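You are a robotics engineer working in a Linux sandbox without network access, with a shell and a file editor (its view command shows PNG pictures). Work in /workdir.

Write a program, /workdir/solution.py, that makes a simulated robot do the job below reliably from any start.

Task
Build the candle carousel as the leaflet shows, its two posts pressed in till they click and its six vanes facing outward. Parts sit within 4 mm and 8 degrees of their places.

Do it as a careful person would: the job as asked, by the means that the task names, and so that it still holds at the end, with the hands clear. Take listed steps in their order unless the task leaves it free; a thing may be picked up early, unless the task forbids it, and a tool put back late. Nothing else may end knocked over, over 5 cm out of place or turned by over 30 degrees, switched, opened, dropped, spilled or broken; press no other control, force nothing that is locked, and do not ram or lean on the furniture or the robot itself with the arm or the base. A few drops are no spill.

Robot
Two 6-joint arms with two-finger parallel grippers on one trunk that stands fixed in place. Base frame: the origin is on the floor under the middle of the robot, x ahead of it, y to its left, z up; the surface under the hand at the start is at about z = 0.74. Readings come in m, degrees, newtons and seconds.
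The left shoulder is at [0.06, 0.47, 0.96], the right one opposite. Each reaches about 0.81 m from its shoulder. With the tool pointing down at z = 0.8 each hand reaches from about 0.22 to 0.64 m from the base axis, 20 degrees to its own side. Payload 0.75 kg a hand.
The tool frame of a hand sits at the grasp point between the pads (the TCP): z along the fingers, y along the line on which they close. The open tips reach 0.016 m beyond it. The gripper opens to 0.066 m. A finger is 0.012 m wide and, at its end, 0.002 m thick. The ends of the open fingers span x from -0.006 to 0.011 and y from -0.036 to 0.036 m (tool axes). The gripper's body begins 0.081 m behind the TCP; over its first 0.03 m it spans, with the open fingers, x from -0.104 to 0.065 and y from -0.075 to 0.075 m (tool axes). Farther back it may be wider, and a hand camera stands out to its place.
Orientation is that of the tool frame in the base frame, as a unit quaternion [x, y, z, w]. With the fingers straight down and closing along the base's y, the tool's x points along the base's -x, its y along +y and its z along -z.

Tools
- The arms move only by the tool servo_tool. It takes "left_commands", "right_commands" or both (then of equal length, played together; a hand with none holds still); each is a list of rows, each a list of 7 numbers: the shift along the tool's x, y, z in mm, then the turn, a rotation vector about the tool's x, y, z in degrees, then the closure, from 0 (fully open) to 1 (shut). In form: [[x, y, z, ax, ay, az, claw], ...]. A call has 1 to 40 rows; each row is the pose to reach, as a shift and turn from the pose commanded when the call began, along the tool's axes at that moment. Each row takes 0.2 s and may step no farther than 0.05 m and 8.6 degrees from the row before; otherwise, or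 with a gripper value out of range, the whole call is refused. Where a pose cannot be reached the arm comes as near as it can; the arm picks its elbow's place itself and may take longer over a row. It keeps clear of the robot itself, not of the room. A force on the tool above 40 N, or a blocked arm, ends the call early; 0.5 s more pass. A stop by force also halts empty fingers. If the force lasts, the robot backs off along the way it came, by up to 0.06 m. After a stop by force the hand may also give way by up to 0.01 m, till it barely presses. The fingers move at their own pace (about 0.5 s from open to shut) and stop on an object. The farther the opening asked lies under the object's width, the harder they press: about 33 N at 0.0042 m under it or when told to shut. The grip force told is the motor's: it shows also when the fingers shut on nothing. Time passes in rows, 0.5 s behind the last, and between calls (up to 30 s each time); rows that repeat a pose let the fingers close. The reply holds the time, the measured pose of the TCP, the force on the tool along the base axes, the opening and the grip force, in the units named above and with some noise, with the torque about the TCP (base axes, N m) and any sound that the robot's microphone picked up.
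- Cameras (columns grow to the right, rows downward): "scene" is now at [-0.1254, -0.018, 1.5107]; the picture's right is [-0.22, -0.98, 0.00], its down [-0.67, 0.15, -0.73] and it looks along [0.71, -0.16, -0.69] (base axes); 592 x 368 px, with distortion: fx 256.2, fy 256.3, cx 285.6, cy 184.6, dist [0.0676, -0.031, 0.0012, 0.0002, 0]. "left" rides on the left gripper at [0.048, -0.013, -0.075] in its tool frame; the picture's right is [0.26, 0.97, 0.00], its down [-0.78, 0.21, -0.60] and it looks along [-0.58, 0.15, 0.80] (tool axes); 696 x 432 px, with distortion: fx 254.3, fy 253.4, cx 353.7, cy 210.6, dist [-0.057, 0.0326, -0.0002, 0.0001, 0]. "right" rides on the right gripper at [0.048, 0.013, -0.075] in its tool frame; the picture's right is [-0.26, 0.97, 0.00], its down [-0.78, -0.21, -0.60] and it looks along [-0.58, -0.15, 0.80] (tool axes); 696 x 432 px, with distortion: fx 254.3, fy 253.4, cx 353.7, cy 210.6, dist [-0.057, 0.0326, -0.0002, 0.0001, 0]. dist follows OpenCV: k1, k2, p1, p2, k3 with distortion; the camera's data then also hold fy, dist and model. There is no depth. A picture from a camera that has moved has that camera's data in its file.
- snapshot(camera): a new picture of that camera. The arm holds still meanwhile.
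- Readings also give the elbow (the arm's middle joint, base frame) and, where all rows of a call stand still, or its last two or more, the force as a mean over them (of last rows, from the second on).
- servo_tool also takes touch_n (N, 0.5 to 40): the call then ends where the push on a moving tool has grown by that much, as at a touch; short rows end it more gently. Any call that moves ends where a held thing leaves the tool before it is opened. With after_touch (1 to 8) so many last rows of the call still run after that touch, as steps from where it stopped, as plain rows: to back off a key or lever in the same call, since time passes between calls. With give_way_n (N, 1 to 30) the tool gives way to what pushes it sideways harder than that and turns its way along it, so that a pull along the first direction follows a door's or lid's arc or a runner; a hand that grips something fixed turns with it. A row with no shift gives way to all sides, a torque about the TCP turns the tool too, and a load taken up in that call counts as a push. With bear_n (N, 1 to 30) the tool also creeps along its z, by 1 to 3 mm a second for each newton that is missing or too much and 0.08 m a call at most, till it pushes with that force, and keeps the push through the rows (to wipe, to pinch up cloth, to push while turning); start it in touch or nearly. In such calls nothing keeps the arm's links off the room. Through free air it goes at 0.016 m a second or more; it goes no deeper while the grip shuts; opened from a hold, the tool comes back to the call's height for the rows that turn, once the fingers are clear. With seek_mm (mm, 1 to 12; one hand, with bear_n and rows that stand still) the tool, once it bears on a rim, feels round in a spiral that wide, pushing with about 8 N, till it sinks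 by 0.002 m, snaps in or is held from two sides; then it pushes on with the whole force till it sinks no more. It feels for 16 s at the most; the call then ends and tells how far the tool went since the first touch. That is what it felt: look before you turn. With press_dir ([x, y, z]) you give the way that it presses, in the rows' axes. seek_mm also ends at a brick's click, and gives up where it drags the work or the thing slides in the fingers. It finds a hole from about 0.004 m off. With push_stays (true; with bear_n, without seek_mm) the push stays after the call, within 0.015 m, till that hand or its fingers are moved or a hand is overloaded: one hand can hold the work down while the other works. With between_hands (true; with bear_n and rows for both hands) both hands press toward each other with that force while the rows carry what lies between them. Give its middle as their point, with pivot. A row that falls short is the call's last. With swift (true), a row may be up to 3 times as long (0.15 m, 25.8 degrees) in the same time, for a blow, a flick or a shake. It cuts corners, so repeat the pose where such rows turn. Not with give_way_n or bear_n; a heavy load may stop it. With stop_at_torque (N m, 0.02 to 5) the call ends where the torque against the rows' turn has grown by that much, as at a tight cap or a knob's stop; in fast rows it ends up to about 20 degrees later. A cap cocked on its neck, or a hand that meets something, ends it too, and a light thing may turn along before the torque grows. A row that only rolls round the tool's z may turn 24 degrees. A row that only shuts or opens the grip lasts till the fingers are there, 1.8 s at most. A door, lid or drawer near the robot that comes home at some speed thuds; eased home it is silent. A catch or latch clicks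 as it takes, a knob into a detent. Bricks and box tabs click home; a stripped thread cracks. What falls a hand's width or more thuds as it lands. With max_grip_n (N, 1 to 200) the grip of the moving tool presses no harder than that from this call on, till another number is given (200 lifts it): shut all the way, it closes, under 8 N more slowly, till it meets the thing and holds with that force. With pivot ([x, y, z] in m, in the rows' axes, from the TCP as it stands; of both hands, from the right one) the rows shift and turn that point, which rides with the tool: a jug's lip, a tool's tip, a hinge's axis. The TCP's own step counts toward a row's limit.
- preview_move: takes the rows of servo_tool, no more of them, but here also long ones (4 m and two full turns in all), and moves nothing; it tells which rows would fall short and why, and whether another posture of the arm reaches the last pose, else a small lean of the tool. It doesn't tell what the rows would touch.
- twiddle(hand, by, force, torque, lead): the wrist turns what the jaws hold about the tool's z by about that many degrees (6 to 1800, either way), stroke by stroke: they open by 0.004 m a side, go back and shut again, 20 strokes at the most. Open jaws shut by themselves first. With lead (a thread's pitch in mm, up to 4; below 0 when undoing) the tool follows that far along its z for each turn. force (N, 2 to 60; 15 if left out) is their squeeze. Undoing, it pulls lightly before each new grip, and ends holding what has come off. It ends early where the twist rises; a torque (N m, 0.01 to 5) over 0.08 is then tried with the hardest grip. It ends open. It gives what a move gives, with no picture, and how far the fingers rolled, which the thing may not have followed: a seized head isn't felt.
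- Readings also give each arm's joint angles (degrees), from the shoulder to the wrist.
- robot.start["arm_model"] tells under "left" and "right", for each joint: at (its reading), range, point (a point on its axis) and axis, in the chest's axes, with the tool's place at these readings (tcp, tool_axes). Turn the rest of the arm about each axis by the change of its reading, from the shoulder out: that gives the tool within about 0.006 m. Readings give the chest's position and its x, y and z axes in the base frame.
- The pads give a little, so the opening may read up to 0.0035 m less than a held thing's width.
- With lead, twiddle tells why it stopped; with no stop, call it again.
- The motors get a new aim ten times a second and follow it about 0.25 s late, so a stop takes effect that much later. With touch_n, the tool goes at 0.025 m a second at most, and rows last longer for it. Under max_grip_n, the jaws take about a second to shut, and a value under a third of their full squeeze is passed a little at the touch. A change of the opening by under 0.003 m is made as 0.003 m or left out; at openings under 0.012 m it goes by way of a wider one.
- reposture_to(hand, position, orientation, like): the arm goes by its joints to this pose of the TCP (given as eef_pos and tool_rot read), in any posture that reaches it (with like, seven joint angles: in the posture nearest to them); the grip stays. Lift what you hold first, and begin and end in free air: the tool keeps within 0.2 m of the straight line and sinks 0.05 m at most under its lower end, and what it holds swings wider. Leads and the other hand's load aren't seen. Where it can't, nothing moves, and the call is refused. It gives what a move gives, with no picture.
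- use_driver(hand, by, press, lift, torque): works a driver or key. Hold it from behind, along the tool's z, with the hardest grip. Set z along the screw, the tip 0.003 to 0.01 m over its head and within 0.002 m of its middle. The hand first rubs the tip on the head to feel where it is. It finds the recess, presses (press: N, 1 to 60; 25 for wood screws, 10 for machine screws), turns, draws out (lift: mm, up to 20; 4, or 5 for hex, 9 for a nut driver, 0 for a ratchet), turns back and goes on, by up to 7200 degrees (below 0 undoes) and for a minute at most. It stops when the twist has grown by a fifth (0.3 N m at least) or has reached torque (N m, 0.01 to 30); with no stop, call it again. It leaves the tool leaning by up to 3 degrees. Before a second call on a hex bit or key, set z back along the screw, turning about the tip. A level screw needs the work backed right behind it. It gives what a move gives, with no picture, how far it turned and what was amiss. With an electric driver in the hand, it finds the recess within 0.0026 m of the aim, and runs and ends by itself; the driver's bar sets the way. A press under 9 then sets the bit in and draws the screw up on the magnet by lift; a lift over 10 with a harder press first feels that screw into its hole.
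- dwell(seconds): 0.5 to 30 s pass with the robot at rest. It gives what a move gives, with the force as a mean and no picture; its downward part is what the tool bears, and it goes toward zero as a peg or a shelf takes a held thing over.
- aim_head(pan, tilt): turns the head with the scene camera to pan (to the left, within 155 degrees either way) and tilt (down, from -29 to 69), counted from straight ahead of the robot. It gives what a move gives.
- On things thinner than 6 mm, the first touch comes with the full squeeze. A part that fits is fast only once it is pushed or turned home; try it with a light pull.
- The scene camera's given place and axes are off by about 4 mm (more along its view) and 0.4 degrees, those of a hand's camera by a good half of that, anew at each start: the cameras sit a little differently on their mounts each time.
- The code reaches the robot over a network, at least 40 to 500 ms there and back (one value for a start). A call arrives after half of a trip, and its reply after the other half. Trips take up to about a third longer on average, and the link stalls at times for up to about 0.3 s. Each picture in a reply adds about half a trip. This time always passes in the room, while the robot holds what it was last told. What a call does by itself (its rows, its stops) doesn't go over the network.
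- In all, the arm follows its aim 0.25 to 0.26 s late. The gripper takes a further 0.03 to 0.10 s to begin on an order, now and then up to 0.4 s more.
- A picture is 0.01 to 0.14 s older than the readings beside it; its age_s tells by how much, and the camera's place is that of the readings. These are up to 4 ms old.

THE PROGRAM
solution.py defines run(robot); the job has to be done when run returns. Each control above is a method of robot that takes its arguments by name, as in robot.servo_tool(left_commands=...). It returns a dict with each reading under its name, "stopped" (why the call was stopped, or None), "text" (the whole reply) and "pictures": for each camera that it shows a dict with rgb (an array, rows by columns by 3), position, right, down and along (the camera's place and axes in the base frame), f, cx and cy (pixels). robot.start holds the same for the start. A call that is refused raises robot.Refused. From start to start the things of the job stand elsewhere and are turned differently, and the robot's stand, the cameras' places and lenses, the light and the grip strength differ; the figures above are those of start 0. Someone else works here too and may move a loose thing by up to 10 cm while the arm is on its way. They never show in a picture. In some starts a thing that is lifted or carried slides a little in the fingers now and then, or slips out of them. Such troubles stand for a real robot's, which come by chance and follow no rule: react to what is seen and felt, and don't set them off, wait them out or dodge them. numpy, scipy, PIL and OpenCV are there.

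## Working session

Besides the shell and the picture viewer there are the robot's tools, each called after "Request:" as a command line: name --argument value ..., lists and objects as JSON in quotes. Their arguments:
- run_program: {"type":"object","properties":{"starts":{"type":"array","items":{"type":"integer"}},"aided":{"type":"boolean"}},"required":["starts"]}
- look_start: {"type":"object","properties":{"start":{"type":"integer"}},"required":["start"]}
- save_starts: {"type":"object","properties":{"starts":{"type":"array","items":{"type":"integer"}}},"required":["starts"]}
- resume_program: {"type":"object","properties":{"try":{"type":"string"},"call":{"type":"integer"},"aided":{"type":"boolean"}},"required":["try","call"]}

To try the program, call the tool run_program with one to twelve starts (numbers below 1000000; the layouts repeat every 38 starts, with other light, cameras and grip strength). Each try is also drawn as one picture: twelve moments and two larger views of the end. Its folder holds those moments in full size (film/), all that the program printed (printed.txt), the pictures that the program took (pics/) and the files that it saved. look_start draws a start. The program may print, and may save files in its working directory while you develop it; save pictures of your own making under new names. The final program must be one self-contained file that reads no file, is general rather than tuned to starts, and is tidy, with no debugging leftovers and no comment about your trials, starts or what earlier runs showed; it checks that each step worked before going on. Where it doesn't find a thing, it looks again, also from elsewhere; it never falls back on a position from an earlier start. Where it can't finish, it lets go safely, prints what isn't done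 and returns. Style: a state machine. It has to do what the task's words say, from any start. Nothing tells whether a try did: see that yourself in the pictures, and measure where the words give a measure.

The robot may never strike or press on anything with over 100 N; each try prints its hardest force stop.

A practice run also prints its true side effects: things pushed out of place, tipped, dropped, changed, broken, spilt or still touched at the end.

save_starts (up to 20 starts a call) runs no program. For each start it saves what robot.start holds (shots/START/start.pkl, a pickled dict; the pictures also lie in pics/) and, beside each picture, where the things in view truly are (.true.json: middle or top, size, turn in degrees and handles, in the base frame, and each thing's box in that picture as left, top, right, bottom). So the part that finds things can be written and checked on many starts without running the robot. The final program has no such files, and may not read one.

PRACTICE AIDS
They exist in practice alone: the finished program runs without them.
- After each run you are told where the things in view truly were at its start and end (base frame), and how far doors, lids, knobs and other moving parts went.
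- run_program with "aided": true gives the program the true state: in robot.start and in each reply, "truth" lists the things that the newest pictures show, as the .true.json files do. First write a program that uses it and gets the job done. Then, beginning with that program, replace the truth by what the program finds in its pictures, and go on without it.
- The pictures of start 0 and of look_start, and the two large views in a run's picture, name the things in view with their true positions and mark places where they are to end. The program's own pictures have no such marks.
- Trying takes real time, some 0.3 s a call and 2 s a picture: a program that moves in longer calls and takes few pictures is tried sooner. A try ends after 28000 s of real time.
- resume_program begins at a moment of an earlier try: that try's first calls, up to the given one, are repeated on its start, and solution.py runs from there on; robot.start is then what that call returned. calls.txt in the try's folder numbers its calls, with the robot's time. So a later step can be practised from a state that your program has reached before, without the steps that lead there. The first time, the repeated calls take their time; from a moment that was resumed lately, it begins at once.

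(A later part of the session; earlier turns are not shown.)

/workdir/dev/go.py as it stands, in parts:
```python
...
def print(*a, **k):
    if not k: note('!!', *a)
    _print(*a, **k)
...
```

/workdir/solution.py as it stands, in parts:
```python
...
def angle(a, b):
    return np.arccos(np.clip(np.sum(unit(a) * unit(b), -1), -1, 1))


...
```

View /tmp/lab0.png

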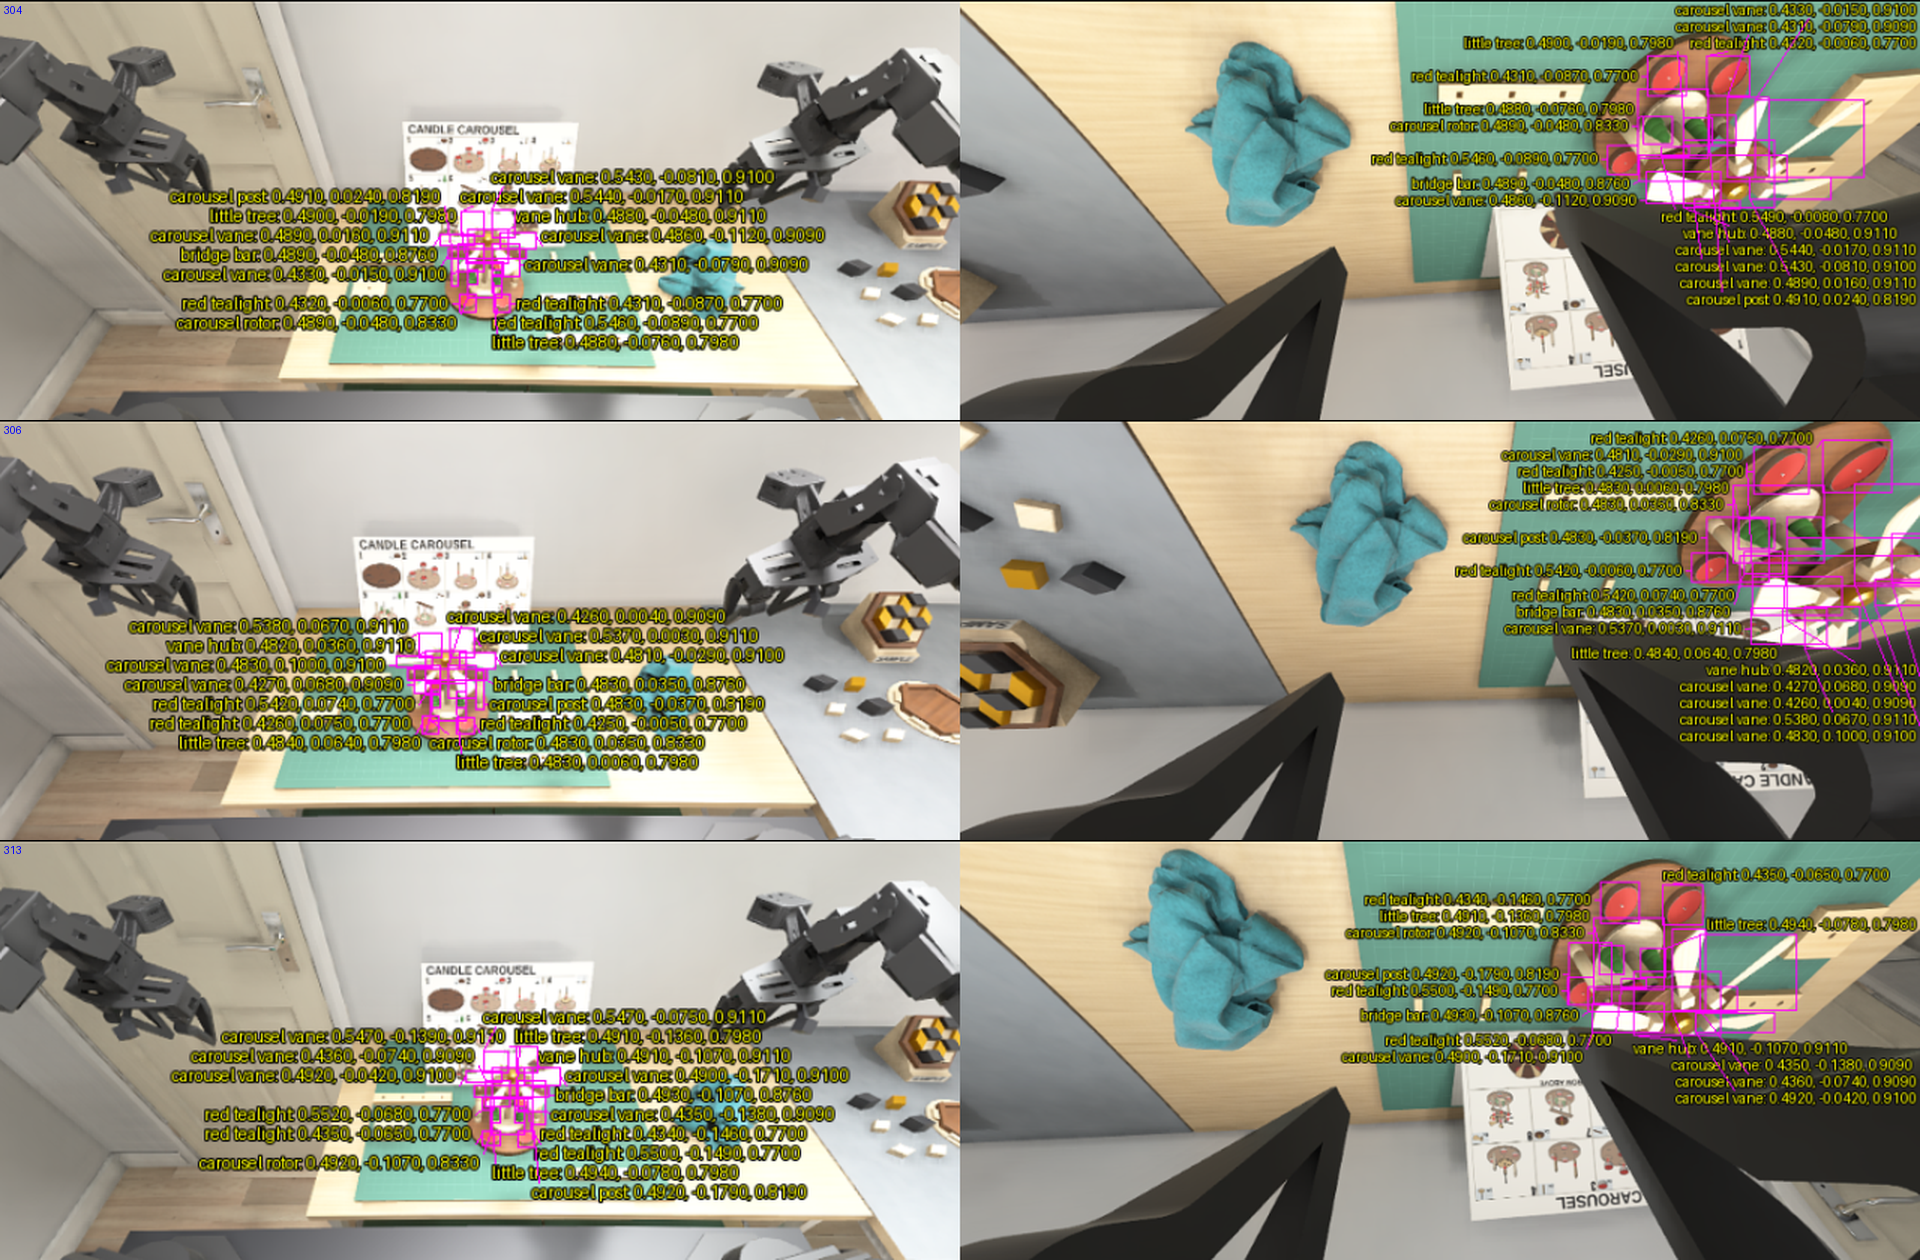

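View /tmp/lab1.png

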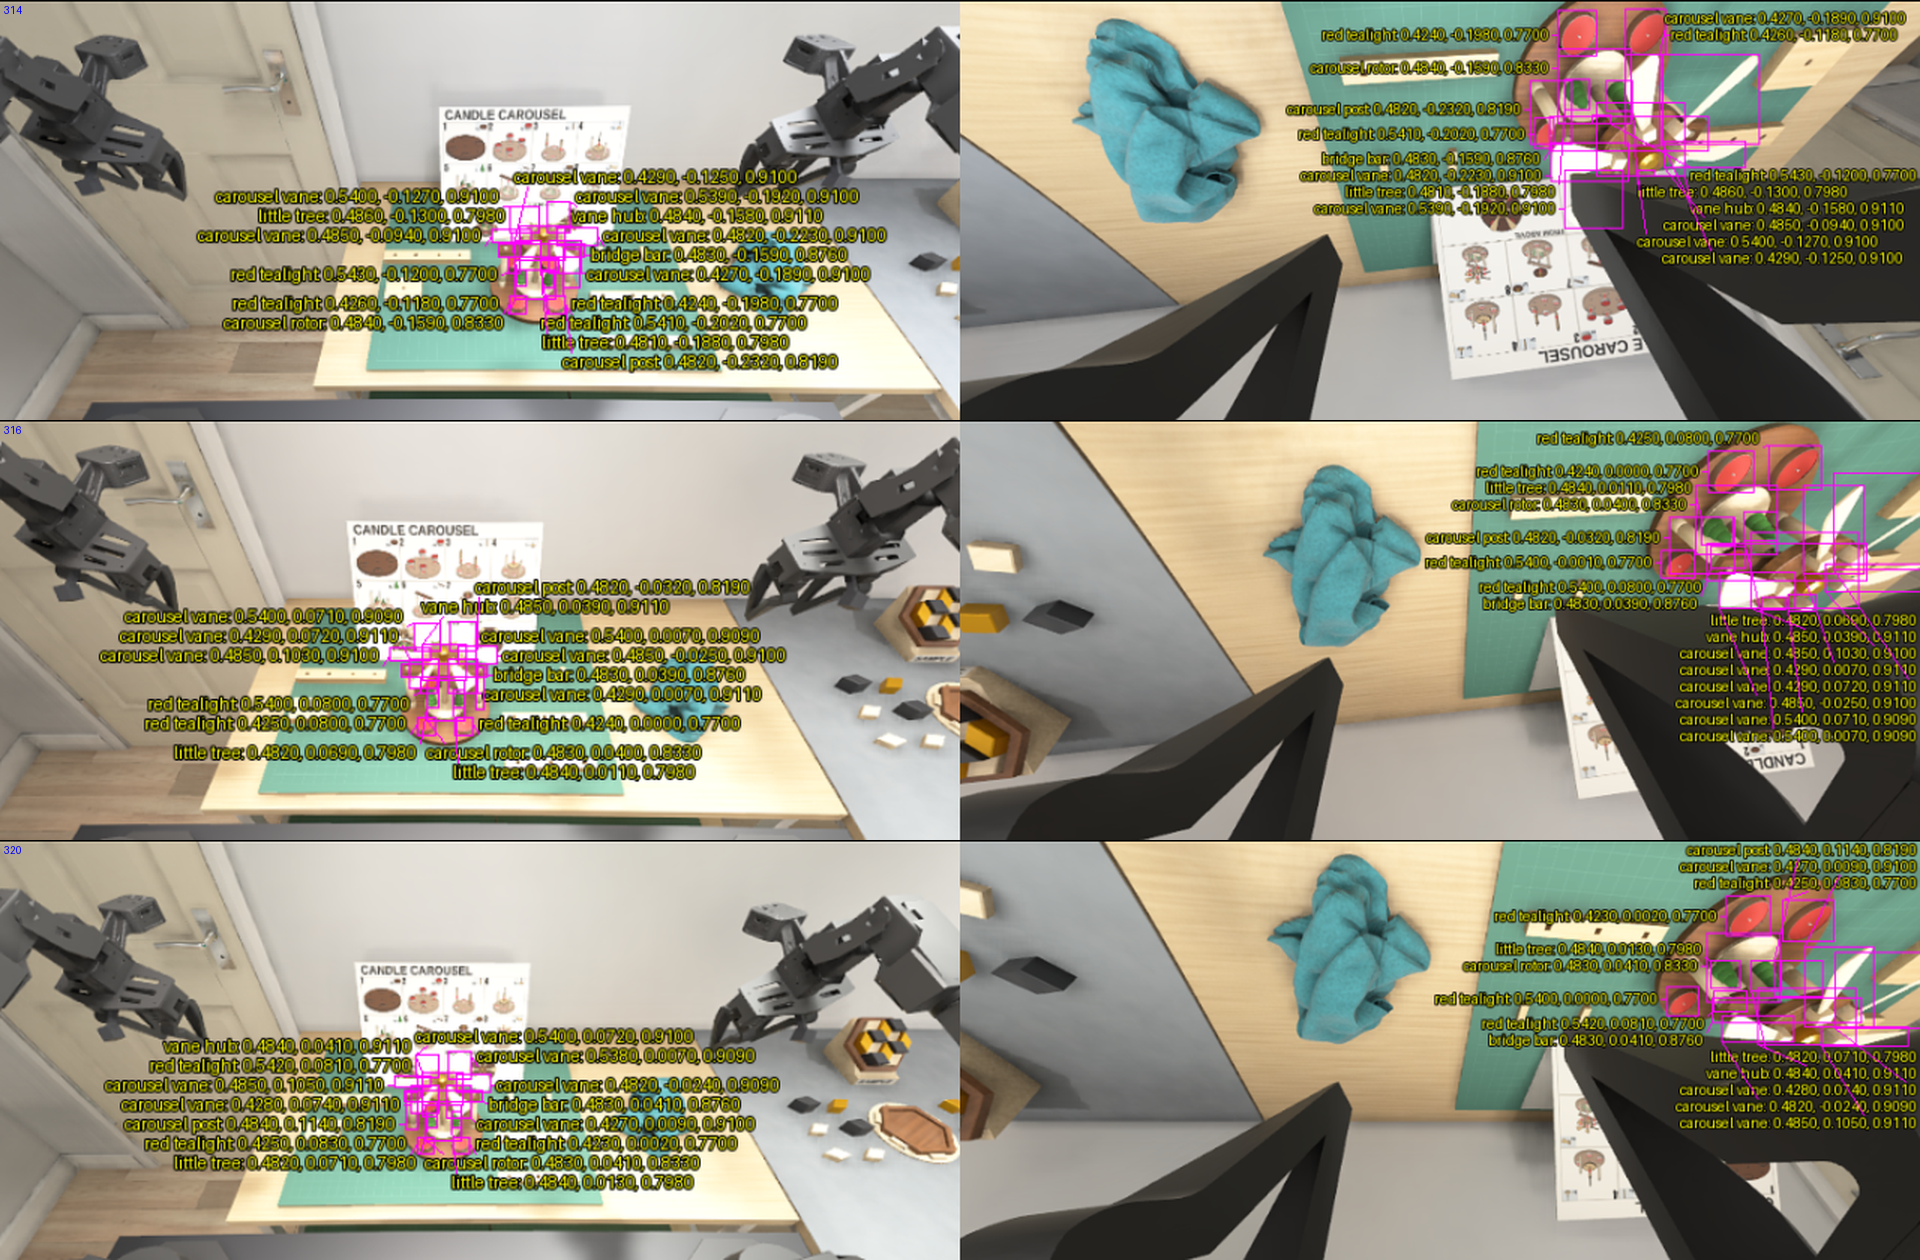

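View /tmp/lab2.png

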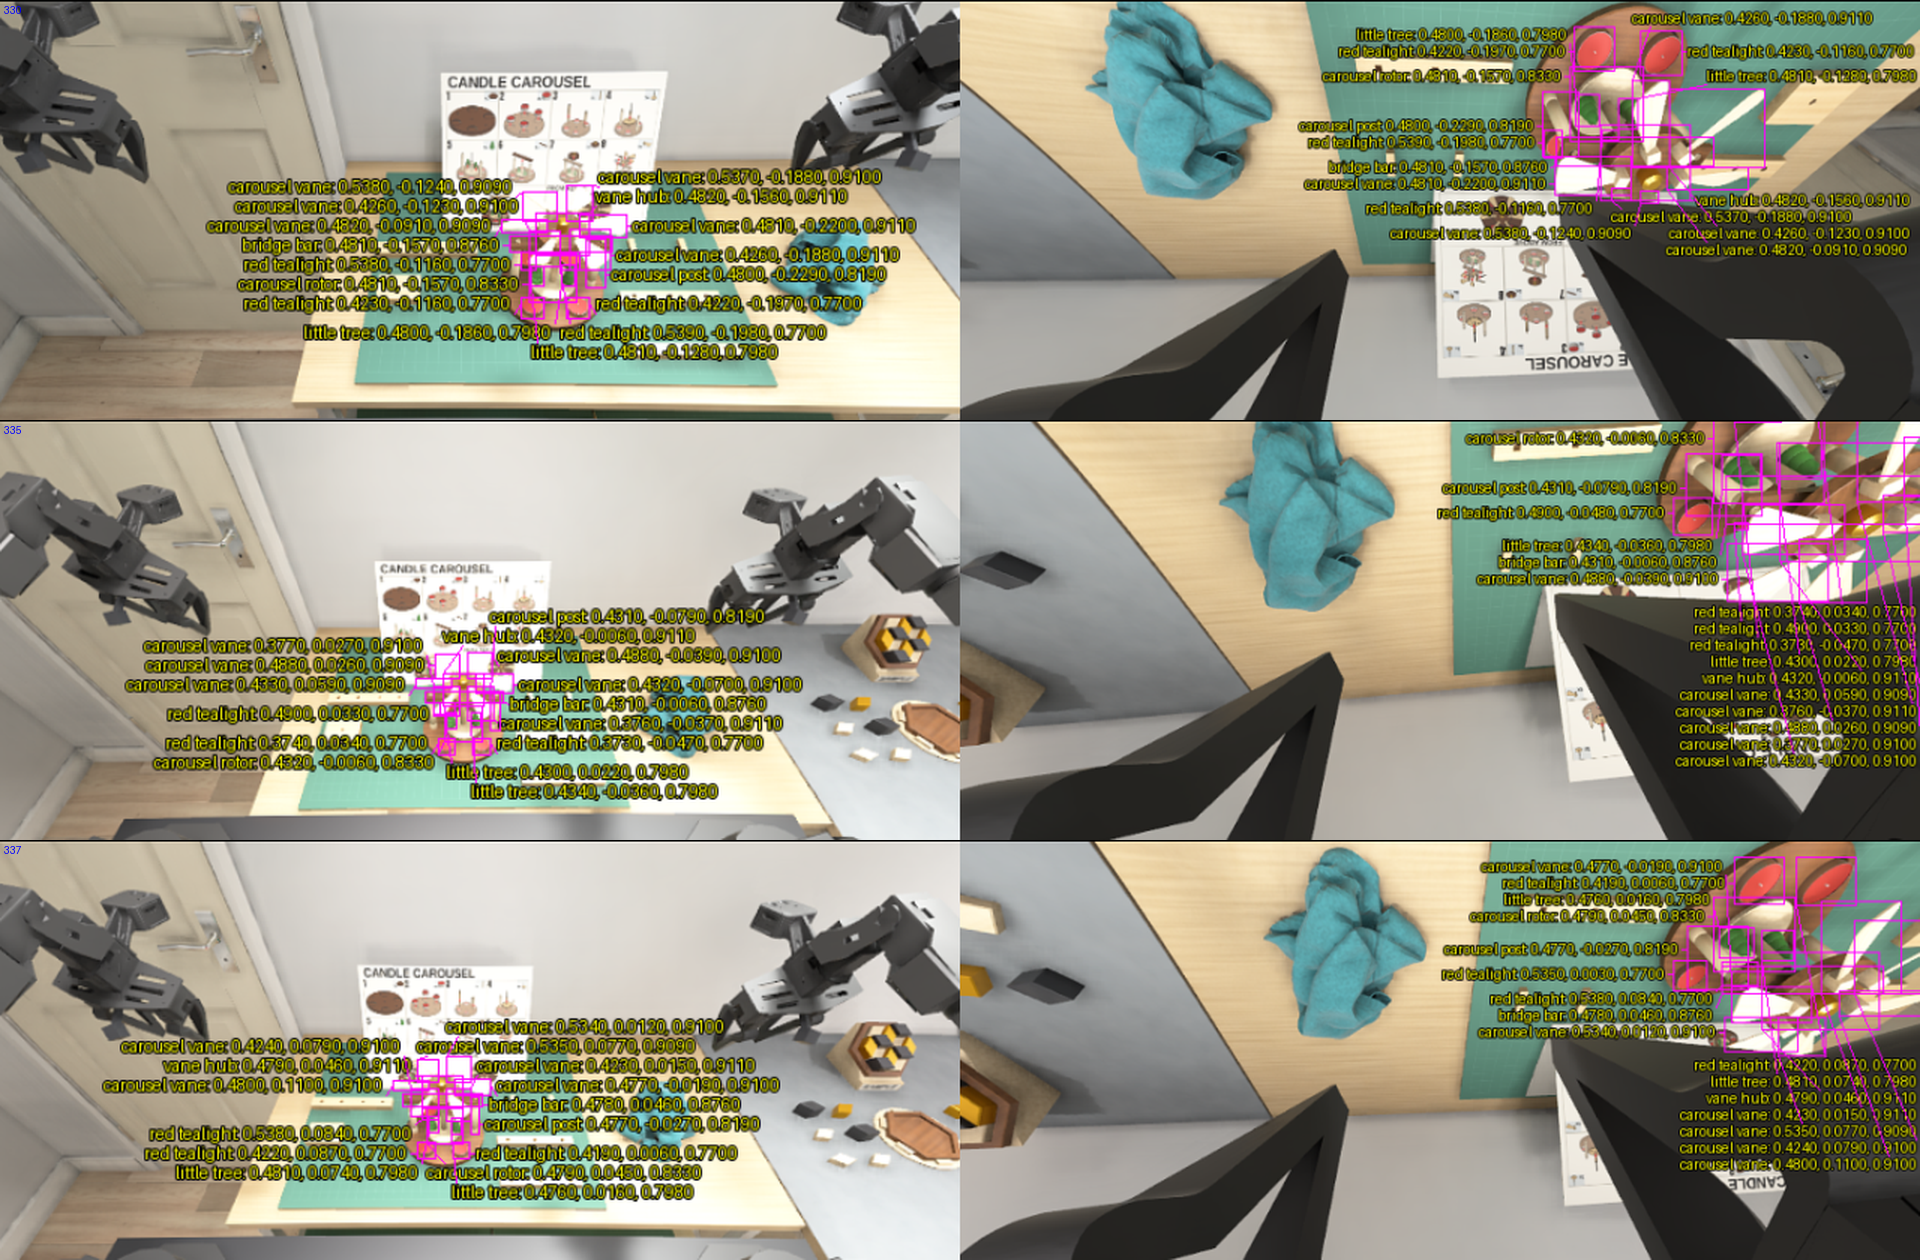

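```bash
cd /workdir; cat > dev/m040.py <<'E'
import numpy as np
# mm, read from the labelled end views: tealights, rotor, trees, bridge, hub, vanes, post
D={
304:([(432,-6),(431,-87),(546,-89),(549,-8)],(489,-48),[(490,-19),(488,-76)],(489,-48),(488,-48),[(543,-81,910),(544,-17,911),(489,16,911),(486,-112,909),(431,-79,909),(433,-15,910)],(491,24)),
306:([(426,75),(425,-5),(542,-6),(542,74)],(483,35),[(484,64),(483,6)],(483,35),(482,36),[(538,67,911),(483,100,910),(427,68,909),(426,4,909),(537,3,911),(481,-29,910)],(483,-37)),
313:([(435,-65),(434,-146),(550,-149),(552,-68)],(492,-107),[(491,-136),(494,-78)],(493,-107),(491,-107),[(547,-75,911),(547,-139,911),(436,-74,909),(492,-42,910),(490,-171,910),(435,-138,909)],(492,-179)),
314:([(543,-120),(426,-118),(424,-198),(541,-202)],(484,-159),[(486,-130),(481,-188)],(483,-159),(484,-158),[(429,-125,910),(540,-127,910),(539,-192,910),(485,-94,910),(482,-223,910),(427,-189,910)],(482,-232)),
316:([(540,80),(425,80),(424,0),(540,-1)],(483,40),[(482,69),(484,11)],(483,39),(485,39),[(540,71,909),(429,72,911),(485,103,910),(540,7,909),(485,-25,910),(429,7,911)],(482,-32)),
320:([(542,81),(425,83),(423,2),(540,0)],(483,41),[(482,71),(484,13)],(483,41),(484,41),[(540,72,910),(538,7,909),(485,105,911),(482,-24,909),(428,74,911),(427,9,910)],(484,114)),
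330:([(538,-116),(423,-116),(422,-197),(539,-198)],(481,-157),[(480,-186),(481,-128)],(481,-157),(482,-156),[(537,-188,910),(538,-124,909),(426,-123,910),(482,-91,909),(481,-220,911),(426,-188,911)],(480,-229)),
335:([(490,33),(374,34),(373,-47),(490,-48)],(432,-6),[(430,22),(434,-36)],(431,-6),(432,-6),[(377,27,910),(488,26,909),(433,59,909),(488,-39,910),(432,-70,910),(376,-37,911)],(431,-79)),
337:([(538,84),(422,87),(419,6),(535,3)],(479,45),[(481,74),(476,16)],(478,46),(479,46),[(534,12,910),(424,79,910),(535,77,909),(423,15,911),(480,110,910),(477,-19,910)],(477,-27)),
}
w=lambda a,p:(a+p/2)%p-p/2
for n,(tl,ro,tr,br,hub,va,po) in D.items():
    z=lambda p:complex(p[0],p[1]); t=np.array([z(p) for p in tl]); c=t.mean()
    nom=np.sign((t-c).real)*58+1j*np.sign((t-c).imag)*40.6; r=np.sum((t-c)*nom.conj()); r/=abs(r)
    L=lambda p:(z(p)-c)/r
    near=lambda p,ns:min(abs(L(p)-k) for k in ns)
    ring=64.3*np.exp(1j*np.radians(np.arange(30,390,60)))
    dv=max(np.hypot(near(v,ring),v[2]-910) for v in va)
    hubturn=np.mean([w(np.degrees(np.angle(L(v)-L(hub)))-30,60) for v in va])
    print(f'{n} base {np.degrees(np.angle(r)):4.1f}deg | mm: tea {abs((t-c)/r-nom).max():.1f} post {near(po,[72j,-72j]):.1f} rotor {abs(L(ro)):.1f} tree {max(near(p,[29j,-29j]) for p in tr):.1f} bridge {abs(L(br)):.1f} hub {abs(L(hub)):.1f} vane {dv:.1f} | deg: rotor {w(np.degrees(np.angle(L(tr[0])-L(tr[1])))-90,180):4.1f} hub {hubturn:4.1f} seats {len({np.argmin(abs(L(v)-ring)) for v in va})}')
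E
python dev/m040.py; cmp solution.py runs/040_start304/solution.py && echo "solution.py is the tried version"; python -m py_compile solution.py && grep -n -i -E "truth|open\(|pickle|note\(|start [0-9]" solution.py | head; cat runs/039_*/printed.txt runs/040_*/printed.txt | sed 's/^[a-z_]*: //' | sort | uniq -c | sort -rn | head -50
```

```text
304 base -1.1deg | mm: tea 0.7 post 0.5 rotor 0.7 tree 1.1 bridge 0.7 hub 1.6 vane 2.5 | deg: rotor -0.9 hub -0.1 seats 6
306 base -0.4deg | mm: tea 0.8 post 0.5 rotor 0.9 tree 0.7 bridge 0.9 hub 2.3 vane 2.6 | deg: rotor -0.5 hub -0.3 seats 6
313 base -1.3deg | mm: tea 0.7 post 0.9 rotor 0.8 tree 1.1 bridge 0.2 hub 1.8 vane 2.7 | deg: rotor -1.6 hub  0.7 seats 6
314 base -1.5deg | mm: tea 0.8 post 0.6 rotor 0.7 tree 1.8 bridge 0.7 hub 1.6 vane 1.8 | deg: rotor -3.5 hub  0.1 seats 6
316 base -0.3deg | mm: tea 0.8 post 0.3 rotor 0.8 tree 1.9 bridge 1.1 hub 2.9 vane 3.1 | deg: rotor  2.3 hub  0.2 seats 6
320 base -1.1deg | mm: tea 0.7 post 0.5 rotor 0.7 tree 2.1 bridge 0.7 hub 1.6 vane 1.8 | deg: rotor  3.1 hub -0.1 seats 6
330 base -0.2deg | mm: tea 0.8 post 0.4 rotor 0.6 tree 0.5 bridge 0.6 hub 1.7 vane 2.2 | deg: rotor -0.8 hub -0.2 seats 6
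335 base -0.4deg | mm: tea 0.6 post 0.2 rotor 1.0 tree 2.5 bridge 1.2 hub 1.0 vane 2.1 | deg: rotor  4.4 hub -0.2 seats 6
337 base -1.7deg | mm: tea 0.4 post 0.6 rotor 0.5 tree 1.6 bridge 1.1 hub 1.1 vane 1.8 | deg: rotor -3.2 hub  0.5 seats 6
solution.py is the tried version
1700:    def reopen(self, arm, opening):
1750:        self.reopen(arm, self.widest(part.T @ aim, span, part, arm.other.bodies()))
2004:        self.reopen(arm, 0)
2088:        self.reopen(arm, NOTCH)
2341:                self.reopen(arm, FULL_OPENING)
2360:            self.reopen(arm, FULL_OPENING)
2544:            self.reopen(arm, FULL_OPENING)
     19 The carousel is built.
     17 a rotor is not found
     12 the fingers missed a vane
      9 a bridge does not find its way in
      8 a vane does not find its way in
      7 the left arm is at the end of its reach
      7 a vane is not where it was
      7 a post did not click
      5 a post does not find its way in
      3 something is in the left hand's way
      3 a tealight does not find its way in
      2 the place for a vane has moved
      2 a vane escaped the fingers
      2 a tree sticks on its way in
      2 a tree does not find its way in
      2 a tealight sticks on its way in
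      2 a tealight is not where it was
      2 a hub slipped from the fingers
      1 the right hand does not get to a rotor
      1 the right arm was stopped: stopped in row 12 (right hand): the held thing left the tool; the commanded pose is now the measured one
      1 the right arm was stopped: stopped in row 11 (right hand): the held thing left the tool; the commanded pose is now the measured one
      1 the place for a bridge has moved
      1 the left arm was stopped: stopped in row 9 (left hand): the held thing left the tool; the commanded pose is now the measured one
      1 the left arm was stopped: stopped in row 6 (left hand): the held thing left the tool; the commanded pose is now the measured one
      1 something is in the right hand's way
      1 a vane sticks on its way in
      1 a vane does not sit in its place
      1 a vane did not stay where it was put
      1 a vane cannot be made out in the fingers
      1 a tealight slipped from the fingers
      1 a tealight escaped the fingers
      1 a rotor is not where it was
      1 a post sticks on its way in
      1 a bridge slipped from the fingers
      1 Not done: rotor (1 missing), tree (2 missing), bridge (1 missing), hub (1 missing), vane (6 missing)
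```

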